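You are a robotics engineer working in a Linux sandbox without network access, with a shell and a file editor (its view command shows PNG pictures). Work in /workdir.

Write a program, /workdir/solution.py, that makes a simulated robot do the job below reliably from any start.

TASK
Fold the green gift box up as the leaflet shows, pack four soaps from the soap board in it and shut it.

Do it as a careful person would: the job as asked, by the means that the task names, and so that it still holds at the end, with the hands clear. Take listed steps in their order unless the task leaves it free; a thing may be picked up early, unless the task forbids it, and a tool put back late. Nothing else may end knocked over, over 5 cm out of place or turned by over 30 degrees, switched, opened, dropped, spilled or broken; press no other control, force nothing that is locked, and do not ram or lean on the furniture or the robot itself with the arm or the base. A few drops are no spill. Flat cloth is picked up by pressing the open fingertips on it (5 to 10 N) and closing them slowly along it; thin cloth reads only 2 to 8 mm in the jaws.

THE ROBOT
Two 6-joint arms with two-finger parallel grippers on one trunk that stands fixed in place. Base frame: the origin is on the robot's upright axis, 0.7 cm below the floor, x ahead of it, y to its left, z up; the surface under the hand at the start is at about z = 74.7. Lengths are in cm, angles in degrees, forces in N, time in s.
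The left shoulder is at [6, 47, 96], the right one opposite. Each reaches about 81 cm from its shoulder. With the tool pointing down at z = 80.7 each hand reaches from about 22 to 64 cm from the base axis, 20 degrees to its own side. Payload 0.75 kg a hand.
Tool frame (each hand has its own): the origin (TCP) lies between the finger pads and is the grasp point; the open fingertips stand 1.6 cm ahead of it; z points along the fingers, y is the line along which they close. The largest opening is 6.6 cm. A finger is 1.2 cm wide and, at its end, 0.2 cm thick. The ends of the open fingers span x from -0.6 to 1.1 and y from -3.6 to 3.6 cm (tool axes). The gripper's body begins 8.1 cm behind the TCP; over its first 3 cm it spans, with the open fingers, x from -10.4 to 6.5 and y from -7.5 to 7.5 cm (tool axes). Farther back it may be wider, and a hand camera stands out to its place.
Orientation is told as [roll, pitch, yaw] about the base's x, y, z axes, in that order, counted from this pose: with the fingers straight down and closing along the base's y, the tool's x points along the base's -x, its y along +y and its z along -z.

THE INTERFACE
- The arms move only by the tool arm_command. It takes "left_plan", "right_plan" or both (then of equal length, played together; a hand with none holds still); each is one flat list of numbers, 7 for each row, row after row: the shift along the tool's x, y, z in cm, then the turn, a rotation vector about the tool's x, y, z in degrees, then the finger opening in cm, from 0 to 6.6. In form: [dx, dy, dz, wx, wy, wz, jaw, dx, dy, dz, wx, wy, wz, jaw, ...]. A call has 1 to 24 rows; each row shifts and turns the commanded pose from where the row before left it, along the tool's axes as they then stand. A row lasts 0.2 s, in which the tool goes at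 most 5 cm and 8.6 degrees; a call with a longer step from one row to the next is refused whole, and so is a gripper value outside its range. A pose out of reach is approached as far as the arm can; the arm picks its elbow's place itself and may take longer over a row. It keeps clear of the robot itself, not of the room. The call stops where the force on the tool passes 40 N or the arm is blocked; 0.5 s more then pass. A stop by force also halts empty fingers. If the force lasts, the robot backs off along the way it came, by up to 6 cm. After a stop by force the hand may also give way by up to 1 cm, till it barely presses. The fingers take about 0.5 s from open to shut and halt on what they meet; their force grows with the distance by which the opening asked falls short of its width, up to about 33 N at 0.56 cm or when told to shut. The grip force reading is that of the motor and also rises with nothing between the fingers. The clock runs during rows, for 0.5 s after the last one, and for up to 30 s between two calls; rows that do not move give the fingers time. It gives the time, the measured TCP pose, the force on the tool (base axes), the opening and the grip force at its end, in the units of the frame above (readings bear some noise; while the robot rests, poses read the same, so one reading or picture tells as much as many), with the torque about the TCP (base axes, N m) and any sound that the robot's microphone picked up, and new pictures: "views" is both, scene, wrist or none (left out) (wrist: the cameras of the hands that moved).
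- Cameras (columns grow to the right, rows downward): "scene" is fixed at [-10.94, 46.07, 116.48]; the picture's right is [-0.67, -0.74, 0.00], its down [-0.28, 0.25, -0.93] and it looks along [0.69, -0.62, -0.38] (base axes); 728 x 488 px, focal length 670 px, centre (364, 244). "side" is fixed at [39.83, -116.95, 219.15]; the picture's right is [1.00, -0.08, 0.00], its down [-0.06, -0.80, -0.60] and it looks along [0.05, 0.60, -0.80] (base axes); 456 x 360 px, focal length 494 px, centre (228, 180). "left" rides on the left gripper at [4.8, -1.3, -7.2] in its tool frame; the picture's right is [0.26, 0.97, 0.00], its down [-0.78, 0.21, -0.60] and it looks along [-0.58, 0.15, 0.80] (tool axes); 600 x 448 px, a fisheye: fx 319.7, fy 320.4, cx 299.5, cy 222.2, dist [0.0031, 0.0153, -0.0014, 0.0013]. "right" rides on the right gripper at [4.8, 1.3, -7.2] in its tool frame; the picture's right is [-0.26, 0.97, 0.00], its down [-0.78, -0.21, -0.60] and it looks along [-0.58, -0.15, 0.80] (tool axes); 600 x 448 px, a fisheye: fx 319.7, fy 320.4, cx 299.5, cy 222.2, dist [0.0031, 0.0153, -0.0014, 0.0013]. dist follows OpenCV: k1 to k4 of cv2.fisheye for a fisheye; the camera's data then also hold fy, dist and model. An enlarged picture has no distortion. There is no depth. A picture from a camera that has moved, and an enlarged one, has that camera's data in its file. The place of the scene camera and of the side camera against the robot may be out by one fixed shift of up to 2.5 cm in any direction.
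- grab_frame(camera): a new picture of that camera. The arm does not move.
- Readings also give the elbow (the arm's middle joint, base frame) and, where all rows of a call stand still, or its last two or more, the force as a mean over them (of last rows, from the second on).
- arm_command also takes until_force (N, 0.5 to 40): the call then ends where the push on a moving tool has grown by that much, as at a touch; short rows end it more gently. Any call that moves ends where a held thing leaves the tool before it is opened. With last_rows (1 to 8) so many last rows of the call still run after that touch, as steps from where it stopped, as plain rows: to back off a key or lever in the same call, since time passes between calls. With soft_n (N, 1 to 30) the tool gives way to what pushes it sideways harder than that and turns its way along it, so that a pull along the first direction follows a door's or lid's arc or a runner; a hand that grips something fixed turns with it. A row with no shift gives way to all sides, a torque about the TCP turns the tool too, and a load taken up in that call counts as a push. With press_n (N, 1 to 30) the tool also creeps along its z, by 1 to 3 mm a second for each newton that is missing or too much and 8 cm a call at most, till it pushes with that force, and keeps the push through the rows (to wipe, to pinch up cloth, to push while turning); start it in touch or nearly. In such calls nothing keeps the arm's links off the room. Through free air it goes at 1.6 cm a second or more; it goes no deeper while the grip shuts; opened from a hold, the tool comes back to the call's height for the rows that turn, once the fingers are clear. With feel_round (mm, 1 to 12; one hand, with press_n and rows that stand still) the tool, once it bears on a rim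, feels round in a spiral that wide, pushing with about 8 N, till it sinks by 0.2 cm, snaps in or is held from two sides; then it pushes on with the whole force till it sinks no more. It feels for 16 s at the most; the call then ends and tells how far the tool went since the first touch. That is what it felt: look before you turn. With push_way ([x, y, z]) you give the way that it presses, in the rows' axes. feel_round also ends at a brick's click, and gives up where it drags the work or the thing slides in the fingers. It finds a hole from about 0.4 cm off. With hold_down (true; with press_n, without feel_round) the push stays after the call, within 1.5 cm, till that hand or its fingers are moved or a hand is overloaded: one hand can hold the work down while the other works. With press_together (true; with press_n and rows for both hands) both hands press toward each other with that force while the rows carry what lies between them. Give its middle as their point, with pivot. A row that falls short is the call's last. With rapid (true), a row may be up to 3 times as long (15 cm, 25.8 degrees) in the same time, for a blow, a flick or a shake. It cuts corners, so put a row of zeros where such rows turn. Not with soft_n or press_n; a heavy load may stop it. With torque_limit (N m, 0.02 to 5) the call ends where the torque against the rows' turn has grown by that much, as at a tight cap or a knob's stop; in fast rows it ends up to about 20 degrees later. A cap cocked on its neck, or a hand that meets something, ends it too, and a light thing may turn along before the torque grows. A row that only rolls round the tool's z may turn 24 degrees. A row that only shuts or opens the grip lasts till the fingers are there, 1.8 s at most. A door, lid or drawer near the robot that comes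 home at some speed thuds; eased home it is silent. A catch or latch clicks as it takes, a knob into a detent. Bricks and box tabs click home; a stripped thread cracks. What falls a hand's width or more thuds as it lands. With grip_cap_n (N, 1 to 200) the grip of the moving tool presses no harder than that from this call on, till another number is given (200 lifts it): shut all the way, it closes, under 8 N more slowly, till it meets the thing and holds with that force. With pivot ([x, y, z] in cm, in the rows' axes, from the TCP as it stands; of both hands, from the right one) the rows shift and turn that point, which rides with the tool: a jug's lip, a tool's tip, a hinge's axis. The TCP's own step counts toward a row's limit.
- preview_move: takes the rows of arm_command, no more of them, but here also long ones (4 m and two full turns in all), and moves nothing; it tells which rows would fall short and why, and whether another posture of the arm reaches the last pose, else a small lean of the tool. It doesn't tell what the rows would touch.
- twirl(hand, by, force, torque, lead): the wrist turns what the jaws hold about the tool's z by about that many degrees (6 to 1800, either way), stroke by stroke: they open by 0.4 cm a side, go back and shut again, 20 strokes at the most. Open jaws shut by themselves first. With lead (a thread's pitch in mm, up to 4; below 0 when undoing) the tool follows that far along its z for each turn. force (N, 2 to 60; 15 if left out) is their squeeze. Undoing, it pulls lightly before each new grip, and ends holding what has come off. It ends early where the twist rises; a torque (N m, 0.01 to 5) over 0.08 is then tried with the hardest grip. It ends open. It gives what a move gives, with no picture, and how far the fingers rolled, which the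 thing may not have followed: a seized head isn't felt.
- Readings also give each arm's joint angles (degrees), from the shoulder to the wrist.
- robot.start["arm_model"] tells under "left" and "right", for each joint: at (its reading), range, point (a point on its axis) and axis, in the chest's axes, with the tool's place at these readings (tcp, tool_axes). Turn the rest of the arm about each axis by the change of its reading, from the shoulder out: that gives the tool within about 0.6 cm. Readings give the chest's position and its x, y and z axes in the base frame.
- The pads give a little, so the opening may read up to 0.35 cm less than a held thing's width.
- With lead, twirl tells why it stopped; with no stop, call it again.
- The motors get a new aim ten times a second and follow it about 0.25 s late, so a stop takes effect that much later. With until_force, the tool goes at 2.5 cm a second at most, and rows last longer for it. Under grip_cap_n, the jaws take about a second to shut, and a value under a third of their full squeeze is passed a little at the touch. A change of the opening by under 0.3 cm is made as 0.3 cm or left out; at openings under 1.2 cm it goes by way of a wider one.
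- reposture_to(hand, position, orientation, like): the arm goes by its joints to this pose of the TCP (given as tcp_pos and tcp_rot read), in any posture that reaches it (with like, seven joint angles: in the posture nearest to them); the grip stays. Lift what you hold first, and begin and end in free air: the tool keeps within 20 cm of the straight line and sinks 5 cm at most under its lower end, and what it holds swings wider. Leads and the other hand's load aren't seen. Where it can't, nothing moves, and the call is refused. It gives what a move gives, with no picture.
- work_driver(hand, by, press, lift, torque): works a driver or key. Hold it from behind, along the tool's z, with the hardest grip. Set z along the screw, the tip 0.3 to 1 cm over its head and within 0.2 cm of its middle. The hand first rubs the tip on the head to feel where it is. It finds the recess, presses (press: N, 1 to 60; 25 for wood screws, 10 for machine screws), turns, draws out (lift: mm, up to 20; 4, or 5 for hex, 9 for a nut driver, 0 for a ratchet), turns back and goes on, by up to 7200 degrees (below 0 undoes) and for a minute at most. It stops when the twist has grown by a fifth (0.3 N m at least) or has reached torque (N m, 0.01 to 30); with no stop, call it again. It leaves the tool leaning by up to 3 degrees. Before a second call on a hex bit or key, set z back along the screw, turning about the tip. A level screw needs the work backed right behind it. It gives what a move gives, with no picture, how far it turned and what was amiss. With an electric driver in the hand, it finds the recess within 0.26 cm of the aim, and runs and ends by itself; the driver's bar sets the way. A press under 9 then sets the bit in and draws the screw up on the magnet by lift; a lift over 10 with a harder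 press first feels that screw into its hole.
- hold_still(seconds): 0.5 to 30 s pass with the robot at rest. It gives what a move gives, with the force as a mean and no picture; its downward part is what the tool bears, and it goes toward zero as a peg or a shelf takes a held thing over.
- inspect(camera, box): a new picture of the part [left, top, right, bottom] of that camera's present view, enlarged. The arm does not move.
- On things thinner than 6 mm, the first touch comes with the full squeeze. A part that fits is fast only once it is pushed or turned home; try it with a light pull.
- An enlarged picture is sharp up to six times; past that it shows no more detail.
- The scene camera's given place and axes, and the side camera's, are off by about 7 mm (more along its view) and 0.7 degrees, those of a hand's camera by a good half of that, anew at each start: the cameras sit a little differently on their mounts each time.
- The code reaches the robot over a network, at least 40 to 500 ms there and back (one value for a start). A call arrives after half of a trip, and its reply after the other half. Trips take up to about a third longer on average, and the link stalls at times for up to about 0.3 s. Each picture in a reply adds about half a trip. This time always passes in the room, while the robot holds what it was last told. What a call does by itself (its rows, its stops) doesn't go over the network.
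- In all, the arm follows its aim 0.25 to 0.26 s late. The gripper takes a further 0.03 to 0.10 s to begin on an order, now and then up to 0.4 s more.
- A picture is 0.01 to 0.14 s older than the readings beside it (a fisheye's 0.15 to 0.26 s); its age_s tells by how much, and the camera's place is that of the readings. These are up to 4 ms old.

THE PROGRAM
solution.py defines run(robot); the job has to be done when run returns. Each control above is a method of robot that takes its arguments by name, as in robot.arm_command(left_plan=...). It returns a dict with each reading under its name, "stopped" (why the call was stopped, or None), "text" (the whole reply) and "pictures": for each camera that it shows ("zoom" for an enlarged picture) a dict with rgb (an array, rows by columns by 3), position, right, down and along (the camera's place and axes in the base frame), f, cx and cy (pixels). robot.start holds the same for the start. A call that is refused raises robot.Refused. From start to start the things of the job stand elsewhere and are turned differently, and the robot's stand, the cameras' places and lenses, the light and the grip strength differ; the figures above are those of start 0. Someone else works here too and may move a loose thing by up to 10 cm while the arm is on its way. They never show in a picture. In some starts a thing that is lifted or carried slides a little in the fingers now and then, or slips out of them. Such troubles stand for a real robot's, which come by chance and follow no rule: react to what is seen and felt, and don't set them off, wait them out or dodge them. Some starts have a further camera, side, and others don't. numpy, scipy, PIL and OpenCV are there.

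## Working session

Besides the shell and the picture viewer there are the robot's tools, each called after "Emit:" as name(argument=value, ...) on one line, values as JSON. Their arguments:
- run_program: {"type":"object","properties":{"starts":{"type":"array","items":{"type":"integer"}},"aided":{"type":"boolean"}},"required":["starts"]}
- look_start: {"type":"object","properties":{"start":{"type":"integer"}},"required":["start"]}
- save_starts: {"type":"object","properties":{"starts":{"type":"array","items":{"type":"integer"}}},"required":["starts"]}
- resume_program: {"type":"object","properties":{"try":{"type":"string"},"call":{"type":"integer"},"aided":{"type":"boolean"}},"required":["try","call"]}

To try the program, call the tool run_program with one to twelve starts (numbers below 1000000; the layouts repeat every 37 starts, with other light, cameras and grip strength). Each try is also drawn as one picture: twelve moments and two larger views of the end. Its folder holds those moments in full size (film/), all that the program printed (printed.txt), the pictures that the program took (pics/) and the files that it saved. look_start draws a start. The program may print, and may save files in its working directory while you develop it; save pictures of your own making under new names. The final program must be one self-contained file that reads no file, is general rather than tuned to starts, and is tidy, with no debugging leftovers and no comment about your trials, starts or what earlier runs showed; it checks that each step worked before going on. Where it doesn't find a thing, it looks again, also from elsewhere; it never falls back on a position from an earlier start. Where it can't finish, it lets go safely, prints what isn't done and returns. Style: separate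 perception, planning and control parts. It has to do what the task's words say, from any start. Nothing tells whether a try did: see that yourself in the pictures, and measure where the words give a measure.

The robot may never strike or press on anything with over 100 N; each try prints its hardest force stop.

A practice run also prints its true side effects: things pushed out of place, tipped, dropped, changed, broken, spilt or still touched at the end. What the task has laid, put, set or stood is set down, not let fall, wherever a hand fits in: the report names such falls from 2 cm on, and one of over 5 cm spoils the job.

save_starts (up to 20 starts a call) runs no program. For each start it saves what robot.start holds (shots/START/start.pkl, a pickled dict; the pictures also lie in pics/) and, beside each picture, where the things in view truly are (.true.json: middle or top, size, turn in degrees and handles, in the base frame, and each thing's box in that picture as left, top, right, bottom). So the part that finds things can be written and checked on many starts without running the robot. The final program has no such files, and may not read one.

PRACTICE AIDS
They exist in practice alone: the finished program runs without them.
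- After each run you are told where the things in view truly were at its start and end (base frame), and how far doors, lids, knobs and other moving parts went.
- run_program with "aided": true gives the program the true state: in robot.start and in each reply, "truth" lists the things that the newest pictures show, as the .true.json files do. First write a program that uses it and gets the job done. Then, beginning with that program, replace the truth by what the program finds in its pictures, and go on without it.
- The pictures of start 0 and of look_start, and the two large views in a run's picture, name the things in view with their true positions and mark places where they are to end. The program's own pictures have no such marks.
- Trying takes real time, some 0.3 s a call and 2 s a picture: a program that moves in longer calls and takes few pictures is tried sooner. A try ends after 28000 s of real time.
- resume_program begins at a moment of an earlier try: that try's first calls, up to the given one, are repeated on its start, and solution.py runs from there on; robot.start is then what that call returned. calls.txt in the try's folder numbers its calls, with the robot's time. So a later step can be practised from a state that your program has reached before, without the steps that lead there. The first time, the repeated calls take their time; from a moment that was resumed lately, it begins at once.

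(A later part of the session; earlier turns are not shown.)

Emit:
run_program(starts=[2,3,8,9,10,13,16,18], aided=true)

```text
start 2: the program ran to its end; ended at 2739 s after 1244 calls; force stops 1, the hardest at 40 N; side effects: none; picture: runs/077_start2/film.png
truly, at the start (base frame, cm): green gift box middle [47.7, -25.2, 74.8], turned 161.0 degrees; soap middle [46.4, 15.9, 76.5], turned -77.0 degrees; green gift box inside top [47.6, -25.4, 75.0], turned 161.0 degrees; soap middle [31.6, 12.7, 76.5], turned -76.0 degrees; soap middle [38.9, 15.1, 76.5], turned -81.0 degrees; soap middle [53.7, 18.3, 76.5], turned -80.0 degrees; soap board middle [42.7, 15.5, 75.1], turned -78.0 degrees; green gift box right front ear middle [39.5, -11.0, 74.8], turned to -0.0 degrees (shut 90.0, open 0.0); green gift box right side middle [36.0, -21.2, 74.8], turned to 0.0 degrees (shut 90.0, open 0.0); green gift box front wall middle [51.3, -14.9, 74.8], turned to -0.0 degrees (shut 90.0, open 0.0); green gift box inner wall middle [53.2, -9.1, 74.8], turned to -0.0 degrees (shut 90.0, open 0.0); green gift box right back ear middle [32.5, -31.3, 74.8], turned to 0.0 degrees (shut 90.0, open 0.0); green gift box wall top middle [52.3, -12.0, 74.8], turned to -0.0 degrees (shut 90.0, open 0.0); green gift box back wall middle [44.1, -35.5, 74.8], turned to -0.0 degrees (shut 90.0, open 0.0); green gift box right lid wing middle [29.9, -42.0, 74.8], turned to 0.0 degrees (shut 90.0, open 0.0); green gift box left front ear middle [62.9, -19.1, 74.8], turned to -0.0 degrees (shut 90.0, open 0.0)
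truly, at the end (base frame, cm): green gift box middle [56.3, 2.2, 75.3], turned 59.0 degrees; soap middle [53.7, -3.3, 76.2], turned 58.0 degrees; green gift box inside top [56.1, 2.3, 75.4], turned 59.0 degrees; soap middle [57.2, 2.7, 76.4], turned 58.0 degrees; soap middle [61.0, 0.2, 76.3], turned 59.0 degrees; green gift box right lid wing middle [53.3, 14.3, 87.5], turned to 90.4 degrees (shut 90.0, open 0.0); soap board middle [42.6, 15.9, 75.1], turned -78.0 degrees
truly, parts that move: green gift box right front ear turns from 90 (shut) to 0 (open) degrees: -0 at the start, -27.8 to 143 on the way, 90.2 at the end; green gift box right side turns from 90 (shut) to 0 (open) degrees: 0 at the start, 0 to 148.2 on the way, 89.1 at the end; green gift box front wall turns from 90 (shut) to 0 (open) degrees: -0 at the start, -1.3 to 90.5 on the way, 89.7 at the end; green gift box inner wall turns from 90 (shut) to 0 (open) degrees: -0 at the start, -0 to 125.9 on the way, 102.9 at the end; green gift box right back ear turns from 90 (shut) to 0 (open) degrees: 0 at the start, -27.9 to 147.4 on the way, 86.8 at the end; green gift box wall top turns from 90 (shut) to 0 (open) degrees: -0 at the start, -0.1 to 80.4 on the way, 76.1 at the end; green gift box back wall turns from 90 (shut) to 0 (open) degrees: -0 at the start, -1.8 to 90.5 on the way, 44.1 at the end; green gift box right lid wing turns from 90 (shut) to 0 (open) degrees: 0 at the start, 0 to 154.9 on the way, 90.4 at the end

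start 3: the program ran to its end; ended at 2383 s after 1190 calls; force stops 0; side effects: none; picture: runs/077_start3/film.png
truly, at the start (base frame, cm): green gift box middle [31.9, -10.5, 74.7], turned 166.0 degrees; soap middle [37.2, 21.3, 76.4], turned 23.0 degrees; green gift box inside top [31.8, -10.7, 74.9], turned 166.0 degrees; soap middle [41.3, 14.9, 76.4], turned 28.0 degrees; soap middle [30.5, 35.0, 76.4], turned 24.0 degrees; soap middle [34.6, 28.5, 76.4], turned 27.0 degrees; soap board middle [35.9, 24.9, 75.0], turned 26.0 degrees; green gift box front wall middle [34.6, 0.1, 74.7], turned to -0.0 degrees (shut 90.0, open 0.0); green gift box right front ear middle [22.5, 2.9, 74.7], turned to -0.0 degrees (shut 90.0, open 0.0); green gift box wall top middle [35.3, 3.1, 74.7], turned to -0.0 degrees (shut 90.0, open 0.0); green gift box right side middle [19.8, -7.5, 74.7], turned to 0.0 degrees (shut 90.0, open 0.0); green gift box inner wall middle [36.1, 6.0, 74.7], turned to -0.0 degrees (shut 90.0, open 0.0); green gift box left front ear middle [46.5, -3.1, 74.7], turned to -0.0 degrees (shut 90.0, open 0.0); green gift box back wall middle [29.2, -21.1, 74.7], turned to -0.0 degrees (shut 90.0, open 0.0); green gift box left side middle [43.9, -13.6, 74.7], turned to 0.0 degrees (shut 90.0, open 0.0); green gift box right back ear middle [17.2, -17.9, 74.7], turned to 0.0 degrees (shut 90.0, open 0.0)
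truly, at the end (base frame, cm): green gift box inside top [37.1, -17.5, 74.9], turned 170.0 degrees; green gift box back wall middle [35.6, -25.5, 77.5], turned to 87.8 degrees (shut 90.0, open 0.0); soap board middle [35.9, 24.9, 75.0], turned 26.0 degrees; green gift box lid middle [37.0, -18.0, 80.0], turned to 94.0 degrees (shut 90.0, open 0.0); green gift box right lid wing middle [28.3, -16.1, 77.9], turned to 97.9 degrees (shut 90.0, open 0.0); green gift box right side middle [27.6, -15.6, 77.5], turned to 89.7 degrees (shut 90.0, open 0.0); green gift box left side middle [46.6, -19.1, 77.5], turned to 89.7 degrees (shut 90.0, open 0.0)
truly, parts that move: green gift box front wall turns from 90 (shut) to 0 (open) degrees: -0 at the start, -3.5 to 90.7 on the way, 89.5 at the end; green gift box right front ear turns from 90 (shut) to 0 (open) degrees: -0 at the start, -33.8 to 141.8 on the way, 89.6 at the end; green gift box wall top turns from 90 (shut) to 0 (open) degrees: -0 at the start, -0.1 to 82.1 on the way, 81.9 at the end; green gift box right side turns from 90 (shut) to 0 (open) degrees: 0 at the start, 0 to 149.9 on the way, 89.7 at the end; green gift box inner wall turns from 90 (shut) to 0 (open) degrees: -0 at the start, -0 to 123.4 on the way, 97.3 at the end; green gift box left front ear turns from 90 (shut) to 0 (open) degrees: -0 at the start, -31.5 to 142.1 on the way, 89.6 at the end; green gift box back wall turns from 90 (shut) to 0 (open) degrees: -0 at the start, -1.6 to 90.4 on the way, 87.8 at the end; green gift box left side turns from 90 (shut) to 0 (open) degrees: 0 at the start, 0 to 149.4 on the way, 89.7 at the end

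start 8: the program ran to its end; ended at 2615 s after 1235 calls; force stops 0; side effects: none; picture: runs/077_start8/film.png
truly, at the start (base frame, cm): green gift box middle [42.2, -14.3, 74.4], turned -145.0 degrees; soap middle [46.4, 31.6, 76.1], turned -34.0 degrees; green gift box inside top [42.3, -14.4, 74.6], turned -145.0 degrees; soap middle [50.1, 38.3, 76.1], turned -37.0 degrees; soap middle [37.8, 19.1, 76.1], turned -33.0 degrees; soap middle [41.5, 25.8, 76.1], turned -38.0 degrees; soap board middle [43.9, 28.7, 74.7], turned -35.0 degrees; green gift box front wall middle [35.9, -5.4, 74.4], turned to -0.0 degrees (shut 90.0, open 0.0); green gift box wall top middle [34.1, -2.8, 74.4], turned to -0.0 degrees (shut 90.0, open 0.0); green gift box inner wall middle [32.3, -0.4, 74.4], turned to 0.0 degrees (shut 90.0, open 0.0); green gift box right front ear middle [25.8, -12.6, 74.4], turned to -0.0 degrees (shut 90.0, open 0.0); green gift box right side middle [32.0, -21.5, 74.4], turned to 0.0 degrees (shut 90.0, open 0.0); green gift box left front ear middle [46.1, 1.6, 74.4], turned to -0.0 degrees (shut 90.0, open 0.0); green gift box left side middle [52.3, -7.1, 74.4], turned to 0.0 degrees (shut 90.0, open 0.0); green gift box back wall middle [48.5, -23.2, 74.4], turned to -0.0 degrees (shut 90.0, open 0.0); green gift box right back ear middle [38.2, -30.2, 74.4], turned to 0.0 degrees (shut 90.0, open 0.0)
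truly, at the end (base frame, cm): green gift box middle [35.8, -16.6, 74.4], turned 98.0 degrees; soap middle [32.5, -18.1, 75.6], turned 95.0 degrees; green gift box inside top [35.6, -16.7, 74.6], turned 98.0 degrees; soap middle [31.4, -11.1, 75.6], turned -82.0 degrees; soap middle [38.5, -17.6, 75.6], turned 103.0 degrees; soap middle [37.2, -10.3, 75.6], turned 97.0 degrees; green gift box left lid wing middle [21.4, -28.0, 85.2], turned to 85.7 degrees (shut 90.0, open 0.0); green gift box lid flap middle [15.2, -19.4, 91.8], turned to 63.7 degrees (shut 90.0, open 0.0); green gift box left side middle [37.1, -26.3, 77.2], turned to 89.1 degrees (shut 90.0, open 0.0); green gift box left back ear middle [28.7, -24.4, 77.2], turned to 85.7 degrees (shut 90.0, open 0.0); green gift box lid middle [18.6, -18.9, 83.6], turned to 20.7 degrees (shut 90.0, open 0.0); soap board middle [43.9, 28.7, 74.7], turned -35.0 degrees; green gift box back wall middle [25.4, -18.0, 76.0], turned to 33.1 degrees (shut 90.0, open 0.0); green gift box wall top middle [43.6, -15.6, 80.0], turned to 80.6 degrees (shut 90.0, open 0.0); green gift box right lid wing middle [19.0, -9.9, 85.2], turned to 96.5 degrees (shut 90.0, open 0.0); green gift box inner wall middle [43.2, -15.7, 77.3], turned to 98.5 degrees (shut 90.0, open 0.0)
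truly, parts that move: green gift box front wall turns from 90 (shut) to 0 (open) degrees: -0 at the start, -1.2 to 90.5 on the way, 89.6 at the end; green gift box wall top turns from 90 (shut) to 0 (open) degrees: -0 at the start, -0.1 to 80.9 on the way, 80.6 at the end; green gift box inner wall turns from 90 (shut) to 0 (open) degrees: 0 at the start, 0 to 124.7 on the way, 98.5 at the end; green gift box right front ear turns from 90 (shut) to 0 (open) degrees: -0 at the start, -30.1 to 140 on the way, 89.6 at the end; green gift box right side turns from 90 (shut) to 0 (open) degrees: 0 at the start, 0 to 149 on the way, 89.1 at the end; green gift box left front ear turns from 90 (shut) to 0 (open) degrees: -0 at the start, -18.4 to 146.4 on the way, 89.6 at the end; green gift box left side turns from 90 (shut) to 0 (open) degrees: 0 at the start, 0 to 144.5 on the way, 89.1 at the end; green gift box back wall turns from 90 (shut) to 0 (open) degrees: -0 at the start, -1.9 to 90.5 on the way, 33.1 at the end

start 9: the program ran to its end; ended at 3030 s after 1429 calls; force stops 0; side effects: none; picture: runs/077_start9/film.png
truly, at the start (base frame, cm): green gift box middle [36.2, -20.9, 73.3], turned 148.0 degrees; soap middle [54.6, 5.6, 74.9], turned 30.0 degrees; green gift box inside top [36.1, -21.0, 73.4], turned 148.0 degrees; soap middle [47.5, 19.1, 74.9], turned 29.0 degrees; soap middle [50.4, 12.0, 74.9], turned 25.0 degrees; soap middle [43.3, 25.4, 74.9], turned 26.0 degrees; green gift box right side middle [25.6, -14.3, 73.3], turned to -0.0 degrees (shut 90.0, open 0.0); green gift box right front ear middle [31.3, -5.2, 73.3], turned to -0.0 degrees (shut 90.0, open 0.0); green gift box front wall middle [42.0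, -11.6, 73.3], turned to -0.0 degrees (shut 90.0, open 0.0); green gift box wall top middle [43.6, -9.0, 73.3], turned to -0.0 degrees (shut 90.0, open 0.0); green gift box right back ear middle [20.0, -23.5, 73.3], turned to 0.0 degrees (shut 90.0, open 0.0); green gift box inner wall middle [45.2, -6.4, 73.3], turned to -0.0 degrees (shut 90.0, open 0.0); green gift box back wall middle [30.4, -30.2, 73.3], turned to -0.0 degrees (shut 90.0, open 0.0); soap board middle [48.9, 15.5, 73.5], turned 28.0 degrees; green gift box left side middle [46.7, -27.4, 73.3], turned to -0.0 degrees (shut 90.0, open 0.0); green gift box left front ear middle [52.4, -18.3, 73.3], turned to -0.0 degrees (shut 90.0, open 0.0)
truly, at the end (base frame, cm): green gift box middle [36.5, -17.7, 73.3], turned 177.0 degrees; soap middle [32.0, -20.9, 74.4], turned -4.0 degrees; green gift box inside top [36.5, -17.9, 73.4], turned 177.0 degrees; soap middle [40.8, -15.4, 74.4], turned -4.0 degrees; soap middle [39.9, -21.1, 74.4], turned 177.0 degrees; soap middle [54.9, 5.8, 74.9], turned 30.0 degrees; green gift box lid flap middle [35.1, -42.8, 87.8], turned to 52.9 degrees (shut 90.0, open 0.0); green gift box right lid wing middle [26.6, -35.1, 82.9], turned to 98.8 degrees (shut 90.0, open 0.0); green gift box lid middle [35.4, -36.5, 81.0], turned to -0.5 degrees (shut 90.0, open 0.0); green gift box left lid wing middle [44.4, -36.1, 82.9], turned to 98.0 degrees (shut 90.0, open 0.0); green gift box right back ear middle [29.3, -25.4, 76.1], turned to 84.3 degrees (shut 90.0, open 0.0); green gift box back wall middle [35.9, -28.1, 74.9], turned to 36.1 degrees (shut 90.0, open 0.0); green gift box left back ear middle [42.8, -26.2, 76.1], turned to 84.3 degrees (shut 90.0, open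 0.0); green gift box right side middle [26.8, -17.1, 76.1], turned to 88.7 degrees (shut 90.0, open 0.0); green gift box left side middle [46.2, -18.3, 76.1], turned to 88.7 degrees (shut 90.0, open 0.0)
truly, parts that move: green gift box right side turns from 90 (shut) to 0 (open) degrees: -0 at the start, -0 to 151.2 on the way, 88.7 at the end; green gift box right front ear turns from 90 (shut) to 0 (open) degrees: -0 at the start, -38.4 to 142.4 on the way, 89.6 at the end; green gift box front wall turns from 90 (shut) to 0 (open) degrees: -0 at the start, -2 to 90.6 on the way, 89.6 at the end; green gift box wall top turns from 90 (shut) to 0 (open) degrees: -0 at the start, -0.1 to 80.8 on the way, 80.6 at the end; green gift box right back ear turns from 90 (shut) to 0 (open) degrees: 0 at the start, -38.7 to 150.7 on the way, 84.3 at the end; green gift box inner wall turns from 90 (shut) to 0 (open) degrees: -0 at the start, -0 to 122.4 on the way, 98.6 at the end; green gift box back wall turns from 90 (shut) to 0 (open) degrees: -0 at the start, -1.8 to 88.2 on the way, 36.1 at the end; green gift box left side turns from 90 (shut) to 0 (open) degrees: -0 at the start, -0 to 150.1 on the way, 88.7 at the end

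start 10: the program ran to its end; ended at 2245 s after 1109 calls; force stops 0; side effects: none; picture: runs/077_start10/film.png
truly, at the start (base frame, cm): green gift box middle [31.0, -22.9, 73.2], turned 172.0 degrees; soap middle [44.3, 7.9, 74.8], turned 52.0 degrees; green gift box inside top [31.0, -23.0, 73.3], turned 172.0 degrees; soap middle [38.5, 12.9, 74.8], turned 56.0 degrees; soap middle [51.0, 4.3, 74.8], turned 57.0 degrees; soap middle [31.8, 16.6, 74.8], turned 53.0 degrees; green gift box left side middle [43.3, -24.6, 73.2], turned to 0.0 degrees (shut 90.0, open 0.0); green gift box front wall middle [32.6, -12.0, 73.2], turned to -0.0 degrees (shut 90.0, open 0.0); green gift box left front ear middle [44.8, -14.0, 73.2], turned to -0.0 degrees (shut 90.0, open 0.0); green gift box wall top middle [33.0, -9.0, 73.2], turned to -0.0 degrees (shut 90.0, open 0.0); green gift box inner wall middle [33.4, -6.0, 73.2], turned to -0.0 degrees (shut 90.0, open 0.0); green gift box back wall middle [29.5, -33.7, 73.2], turned to -0.0 degrees (shut 90.0, open 0.0); green gift box left back ear middle [41.8, -35.3, 73.2], turned to 0.0 degrees (shut 90.0, open 0.0); green gift box right side middle [18.7, -21.1, 73.2], turned to -0.0 degrees (shut 90.0, open 0.0); green gift box right front ear middle [20.3, -10.4, 73.2], turned to -0.0 degrees (shut 90.0, open 0.0); soap board middle [41.4, 10.4, 73.4], turned 55.0 degrees
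truly, at the end (base frame, cm): green gift box inside top [35.0, -19.0, 73.3], turned 169.0 degrees; green gift box back wall middle [33.4, -27.0, 75.9], turned to 87.8 degrees (shut 90.0, open 0.0); green gift box lid middle [34.9, -19.6, 78.5], turned to 93.5 degrees (shut 90.0, open 0.0); green gift box left lid wing middle [43.8, -21.0, 76.4], turned to 95.5 degrees (shut 90.0, open 0.0); green gift box right lid wing middle [25.9, -17.5, 76.4], turned to 89.8 degrees (shut 90.0, open 0.0); green gift box left side middle [44.5, -20.7, 75.9], turned to 89.7 degrees (shut 90.0, open 0.0); green gift box right side middle [25.5, -17.0, 75.9], turned to 89.7 degrees (shut 90.0, open 0.0); green gift box wall top middle [36.5, -11.2, 78.8], turned to 75.6 degrees (shut 90.0, open 0.0)
truly, parts that move: green gift box left side turns from 90 (shut) to 0 (open) degrees: 0 at the start, 0 to 146.7 on the way, 89.7 at the end; green gift box front wall turns from 90 (shut) to 0 (open) degrees: -0 at the start, -1.2 to 90.5 on the way, 89.7 at the end; green gift box left front ear turns from 90 (shut) to 0 (open) degrees: -0 at the start, -24.2 to 138.5 on the way, 89.6 at the end; green gift box wall top turns from 90 (shut) to 0 (open) degrees: -0 at the start, -0.3 to 80.6 on the way, 75.6 at the end; green gift box inner wall turns from 90 (shut) to 0 (open) degrees: -0 at the start, -0 to 127.4 on the way, 103.4 at the end; green gift box back wall turns from 90 (shut) to 0 (open) degrees: -0 at the start, -2.2 to 90.6 on the way, 87.8 at the end; green gift box left back ear turns from 90 (shut) to 0 (open) degrees: 0 at the start, -24.5 to 147 on the way, 90 at the end; green gift box right side turns from 90 (shut) to 0 (open) degrees: -0 at the start, -0 to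 155.4 on the way, 89.7 at the end

start 13: the program ran to its end; ended at 2216 s after 1188 calls; force stops 0; side effects: none; picture: runs/077_start13/film.png
truly, at the start (base frame, cm): green gift box middle [28.4, -14.2, 74.3], turned -167.0 degrees; soap middle [35.9, 16.4, 75.9], turned -165.0 degrees; green gift box inside top [28.5, -14.4, 74.4], turned -167.0 degrees; soap middle [28.3, 37.9, 75.9], turned -161.0 degrees; soap middle [31.3, 30.9, 75.9], turned -166.0 degrees; soap middle [32.9, 23.4, 75.9], turned -162.0 degrees; green gift box left front ear middle [38.2, -1.0, 74.3], turned to -0.0 degrees (shut 90.0, open 0.0); soap board middle [32.1, 27.1, 74.5], turned -163.0 degrees; green gift box front wall middle [26.0, -3.6, 74.3], turned to -0.0 degrees (shut 90.0, open 0.0); green gift box wall top middle [25.4, -0.6, 74.3], turned to -0.0 degrees (shut 90.0, open 0.0); green gift box left side middle [40.5, -11.5, 74.3], turned to 0.0 degrees (shut 90.0, open 0.0); green gift box inner wall middle [24.7, 2.4, 74.3], turned to -0.0 degrees (shut 90.0, open 0.0); green gift box left back ear middle [42.9, -22.0, 74.3], turned to 0.0 degrees (shut 90.0, open 0.0); green gift box right front ear middle [14.0, -6.5, 74.3], turned to -0.0 degrees (shut 90.0, open 0.0); green gift box back wall middle [30.8, -24.9, 74.3], turned to -0.0 degrees (shut 90.0, open 0.0); green gift box right side middle [16.3, -17.0, 74.3], turned to -0.0 degrees (shut 90.0, open 0.0)
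truly, at the end (base frame, cm): green gift box middle [37.9, -16.3, 74.3], turned 178.0 degrees; green gift box inside top [37.9, -16.5, 74.4], turned 178.0 degrees; green gift box right back ear middle [30.9, -23.9, 77.0], turned to 89.5 degrees (shut 90.0, open 0.0); green gift box back wall middle [37.6, -24.6, 77.0], turned to 87.8 degrees (shut 90.0, open 0.0); soap board middle [32.1, 27.1, 74.5], turned -163.0 degrees; green gift box lid middle [37.9, -17.0, 79.5], turned to 94.4 degrees (shut 90.0, open 0.0); green gift box right lid wing middle [28.7, -16.4, 77.3], turned to 90.0 degrees (shut 90.0, open 0.0); green gift box right side middle [28.2, -15.9, 77.0], turned to 89.7 degrees (shut 90.0, open 0.0)
truly, parts that move: green gift box left front ear turns from 90 (shut) to 0 (open) degrees: -0 at the start, -25.6 to 137.4 on the way, 89.6 at the end; green gift box front wall turns from 90 (shut) to 0 (open) degrees: -0 at the start, -1.6 to 90.5 on the way, 89.5 at the end; green gift box wall top turns from 90 (shut) to 0 (open) degrees: -0 at the start, -1 to 85.3 on the way, 82.3 at the end; green gift box left side turns from 90 (shut) to 0 (open) degrees: 0 at the start, 0 to 147.2 on the way, 89.7 at the end; green gift box inner wall turns from 90 (shut) to 0 (open) degrees: -0 at the start, -0 to 123.3 on the way, 96.9 at the end; green gift box left back ear turns from 90 (shut) to 0 (open) degrees: 0 at the start, -25.9 to 144.9 on the way, 92.4 at the end; green gift box right front ear turns from 90 (shut) to 0 (open) degrees: -0 at the start, -10.3 to 144.3 on the way, 89.6 at the end; green gift box back wall turns from 90 (shut) to 0 (open) degrees: -0 at the start, -1.7 to 90.4 on the way, 87.8 at the end

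start 16: the program ran to its end; ended at 2696 s after 1211 calls; force stops 0; side effects: none; picture: runs/077_start16/film.png
truly, at the start (base frame, cm): green gift box middle [26.4, -16.8, 74.3], turned -179.0 degrees; soap middle [34.7, 34.0, 75.9], turned -168.0 degrees; green gift box inside top [26.4, -17.0, 74.4], turned -179.0 degrees; soap middle [39.4, 11.7, 75.9], turned -172.0 degrees; soap middle [37.3, 19.1, 75.9], turned -169.0 degrees; soap middle [36.8, 26.7, 75.9], turned -173.0 degrees; soap board middle [37.0, 22.9, 74.5], turned -170.0 degrees; green gift box left front ear middle [38.7, -5.9, 74.3], turned to -0.0 degrees (shut 90.0, open 0.0); green gift box front wall middle [26.3, -5.9, 74.3], turned to -0.0 degrees (shut 90.0, open 0.0); green gift box wall top middle [26.2, -2.8, 74.3], turned to -0.0 degrees (shut 90.0, open 0.0); green gift box left side middle [38.9, -16.7, 74.3], turned to 0.0 degrees (shut 90.0, open 0.0); green gift box inner wall middle [26.2, 0.2, 74.3], turned to -0.0 degrees (shut 90.0, open 0.0); green gift box left back ear middle [39.0, -27.4, 74.3], turned to 0.0 degrees (shut 90.0, open 0.0); green gift box right front ear middle [13.9, -6.2, 74.3], turned to -0.0 degrees (shut 90.0, open 0.0); green gift box back wall middle [26.6, -27.8, 74.3], turned to -0.0 degrees (shut 90.0, open 0.0); gift box leaflet middle [63.2, -16.0, 87.4], turned -101.0 degrees
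truly, at the end (base frame, cm): green gift box inside top [36.9, -15.0, 74.4], turned -175.0 degrees; green gift box right back ear middle [30.8, -23.2, 77.0], turned to 89.5 degrees (shut 90.0, open 0.0); green gift box back wall middle [37.6, -23.1, 77.0], turned to 87.8 degrees (shut 90.0, open 0.0); soap board middle [37.0, 22.9, 74.5], turned -170.0 degrees; green gift box lid middle [36.9, -15.6, 79.6], turned to 93.3 degrees (shut 90.0, open 0.0); green gift box right lid wing middle [27.7, -16.0, 77.5], turned to 89.6 degrees (shut 90.0, open 0.0); green gift box right side middle [27.3, -15.7, 77.0], turned to 89.7 degrees (shut 90.0, open 0.0)
truly, parts that move: green gift box left front ear turns from 90 (shut) to 0 (open) degrees: -0 at the start, -29.8 to 144.3 on the way, 89.6 at the end; green gift box front wall turns from 90 (shut) to 0 (open) degrees: -0 at the start, -0.4 to 90.5 on the way, 89.7 at the end; green gift box wall top turns from 90 (shut) to 0 (open) degrees: -0 at the start, -0.1 to 81.6 on the way, 75.7 at the end; green gift box left side turns from 90 (shut) to 0 (open) degrees: 0 at the start, 0 to 148.9 on the way, 89.7 at the end; green gift box inner wall turns from 90 (shut) to 0 (open) degrees: -0 at the start, -0 to 126.6 on the way, 103.4 at the end; green gift box left back ear turns from 90 (shut) to 0 (open) degrees: 0 at the start, -30.2 to 146.3 on the way, 89.6 at the end; green gift box right front ear turns from 90 (shut) to 0 (open) degrees: -0 at the start, -38.3 to 140.2 on the way, 89.6 at the end; green gift box back wall turns from 90 (shut) to 0 (open) degrees: -0 at the start, -1.6 to 90.5 on the way, 87.8 at the end

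start 18: the program ran to its end; ended at 2838 s after 1209 calls; force stops 0; side effects: none; picture: runs/077_start18/film.png
truly, at the start (base frame, cm): green gift box middle [51.3, -16.6, 74.4], turned -141.0 degrees; soap middle [45.9, 13.8, 76.0], turned 85.0 degrees; green gift box inside top [51.4, -16.8, 74.5], turned -141.0 degrees; soap middle [30.7, 14.3, 76.0], turned 86.0 degrees; soap middle [38.3, 14.9, 76.0], turned 89.0 degrees; soap middle [53.5, 14.4, 76.0], turned 90.0 degrees; soap board middle [42.1, 14.4, 74.6], turned 88.0 degrees; green gift box right front ear middle [34.9, -15.9, 74.4], turned to -0.0 degrees (shut 90.0, open 0.0); green gift box inner wall middle [40.7, -3.3, 74.4], turned to -0.0 degrees (shut 90.0, open 0.0); green gift box wall top middle [42.6, -5.7, 74.4], turned to -0.0 degrees (shut 90.0, open 0.0); green gift box front wall middle [44.5, -8.1, 74.4], turned to -0.0 degrees (shut 90.0, open 0.0); green gift box right side middle [41.6, -24.4, 74.4], turned to 0.0 degrees (shut 90.0, open 0.0); green gift box left front ear middle [54.3, -0.5, 74.4], turned to -0.0 degrees (shut 90.0, open 0.0); green gift box right back ear middle [48.3, -32.8, 74.4], turned to 0.0 degrees (shut 90.0, open 0.0); green gift box left side middle [61.0, -8.9, 74.4], turned to 0.0 degrees (shut 90.0, open 0.0); green gift box back wall middle [58.1, -25.2, 74.4], turned to -0.0 degrees (shut 90.0, open 0.0)
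truly, at the end (base frame, cm): green gift box inside top [39.4, -14.8, 74.5], turned 164.0 degrees; green gift box back wall middle [37.1, -22.5, 77.2], turned to 88.8 degrees (shut 90.0, open 0.0); green gift box lid middle [39.3, -15.2, 79.6], turned to 93.4 degrees (shut 90.0, open 0.0); green gift box right lid wing middle [30.8, -12.5, 77.5], turned to 96.9 degrees (shut 90.0, open 0.0); green gift box left lid wing middle [48.0, -17.5, 77.5], turned to 95.1 degrees (shut 90.0, open 0.0); green gift box right side middle [30.2, -11.9, 77.2], turned to 89.6 degrees (shut 90.0, open 0.0); green gift box left side middle [48.7, -17.4, 77.2], turned to 89.6 degrees (shut 90.0, open 0.0)
truly, parts that move: green gift box right front ear turns from 90 (shut) to 0 (open) degrees: -0 at the start, -36.2 to 142.3 on the way, 89.6 at the end; green gift box inner wall turns from 90 (shut) to 0 (open) degrees: -0 at the start, -0 to 127.2 on the way, 96.1 at the end; green gift box wall top turns from 90 (shut) to 0 (open) degrees: -0 at the start, -0.1 to 83.5 on the way, 83.1 at the end; green gift box front wall turns from 90 (shut) to 0 (open) degrees: -0 at the start, -0.5 to 90.5 on the way, 89.5 at the end; green gift box right side turns from 90 (shut) to 0 (open) degrees: 0 at the start, 0 to 150.5 on the way, 89.6 at the end; green gift box left front ear turns from 90 (shut) to 0 (open) degrees: -0 at the start, -22.6 to 149 on the way, 90.1 at the end; green gift box right back ear turns from 90 (shut) to 0 (open) degrees: 0 at the start, -36.5 to 149.1 on the way, 89.5 at the end; green gift box left side turns from 90 (shut) to 0 (open) degrees: 0 at the start, 0 to 146.1 on the way, 89.6 at the end
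```

```bash
cd /workdir && ls && cat s.sh h.sh d.sh j.sh b.sh && wc -l src/* && ls runs | tail -12
```

```text
__pycache__
a.sh
b.sh
d.sh
dev
e.sh
f.sh
geo0.py
h.sh
j.sh
l.sh
m.sh
mk.sh
mont.py
old
pics
r.sh
rect0.py
runs
s.sh
shots
solution.py
src
start0
summ.py
top0.py
z.sh
#!/bin/bash
# ./s.sh run : one compact line of events a start
cd /workdir; python3 - $1 <<'P'
import glob,re,sys,itertools
for d in sorted(glob.glob('runs/%s*'%sys.argv[1]),key=lambda d:int(d.split('start')[1])):
    o=[];L=open(d+'/log.txt').read().split('\n')
    for i,l in enumerate(L):
        w=l.split()
        if l.startswith('STEP'): o.append(f'|{w[1]}@{w[2]}')
        elif l.startswith('RECOVER'): o.append(f'R{w[1]}:'+''.join(x[0] for x in l.split(': ')[-1].split()[1:]))
        elif l.startswith('SLIDE'): o.append('~')
        elif l.startswith('FAILED'): o.append(f'FAILED{w[1]} '+[x for x in L[i:] if re.match(r'[\w<>.]+(Error|Up|Upset|Refused)',x)][0].split('.')[-1][:70])
        elif l.startswith('END'): o.append('END'+w[1]+' '+' '.join(L[i-1].split(']')[-1].split()[:-1]))
        elif '!!' in l and 'thud' in l: o.append('thud'+w[0])
    print(d.split('start')[1]+':',' '.join(o).replace(' ~','~').replace(' |','|'))
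P
#!/bin/bash
# ./h.sh run from to [width] [lines]: high-level lines only
cd /workdir; ./d.sh $1 $2 $3 400 | grep -v '^ [0-9]' | grep -v PREPARE | sed "s/'//g; s/[a-z]*: //g; s/, /,/g; s/ [0-9]*s$//" | awk '!(/^LOOK [0-9]/ && !/=/)' | cut -c1-${4:-110} | head -${5:-50}
#!/bin/bash
# ./d.sh run from to : detail lines
cd /workdir; sed 's/array//g; s/\[ */[/g; s/  */ /g; s/\b0\././g; s/ \]/]/g' runs/$1*/log.txt | awk -v a=$2 -v b=$3 '{n=($1+0>0)?$1+0:(($2+0>0)?$2+0:n)} n>=a && n<=b' | sed "s/stopped in row/stop/; s/the force on the tool passed its limit//; s/(the readings are.*//; s/; the commanded pose.*//" | cut -c1-${4:-170}
#!/bin/bash
# ./j.sh LAST [run call]
cd /workdir; if [ -n "$2" ]; then R="('$2',$3)"; else R=None; fi; echo "LAST,RESUME,KEEP=$1,$R,1" > /tmp/cfg.py; ./b.sh dev/t_job.py /tmp/cfg.py $4
#!/bin/bash
# ./b.sh dev/t_x.py : dev build;  ./b.sh : final build
cd /workdir; if [ $# -gt 0 ]; then cat src/*.py dev/wrap.py "$@" > solution.py; else cat src/*.py > solution.py; fi; python3 -m py_compile solution.py && python3 -c "import solution"
   185 src/10_geometry.py
   129 src/20_box.py
   336 src/30_vision.py
    84 src/35_table.py
   103 src/37_soaps.py
   136 src/40_room.py
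   256 src/45_strokes.py
   240 src/47_planner.py
   101 src/48_plans.py
   104 src/50_arm.py
   124 src/60_driver.py
   197 src/65_cell.py
   281 src/70_job.py
  2276 total
075_start5
075_start6
075_start7
076_start5
077_start10
077_start13
077_start16
077_start18
077_start2
077_start3
077_start8
077_start9
```

```bash
cd /workdir && ./s.sh 077 | cut -c1-220
```

```text
2: |0@0|1@75|2@151 R189:aws|3@289~|4@327~|5@364|6@388~|7@425~|8@469~|9@552~|10@611|11@672~|12@759~~~|13@841~|14@1069~~ R1163:binae FAILED1244 GiveUp: the box cannot be made out
3: |0@0|1@76|2@152~|3@243~|4@282|5@307|6@332~|7@370~|8@430~|9@522|10@567|11@628~|12@704|13@751~ R859:sinhaisb R976:shso|14@1122 END1190 ba=88(88) li=89(94) w-=90(98) w+=90(98)
8: |0@0|1@76~~~~|2@201~~~|3@318~|4@354~|5@391~|6@430|7@454|8@500~|9@574|10@621|11@682~|12@760~|13@820~ R930:sinhaisb|14@1106 R1146:binae FAILED1235 GiveUp: the box cannot be made outTraceback (most recent call last):
  File "<stdin>", line 9, in <module>
IndexError: list index out of range
```

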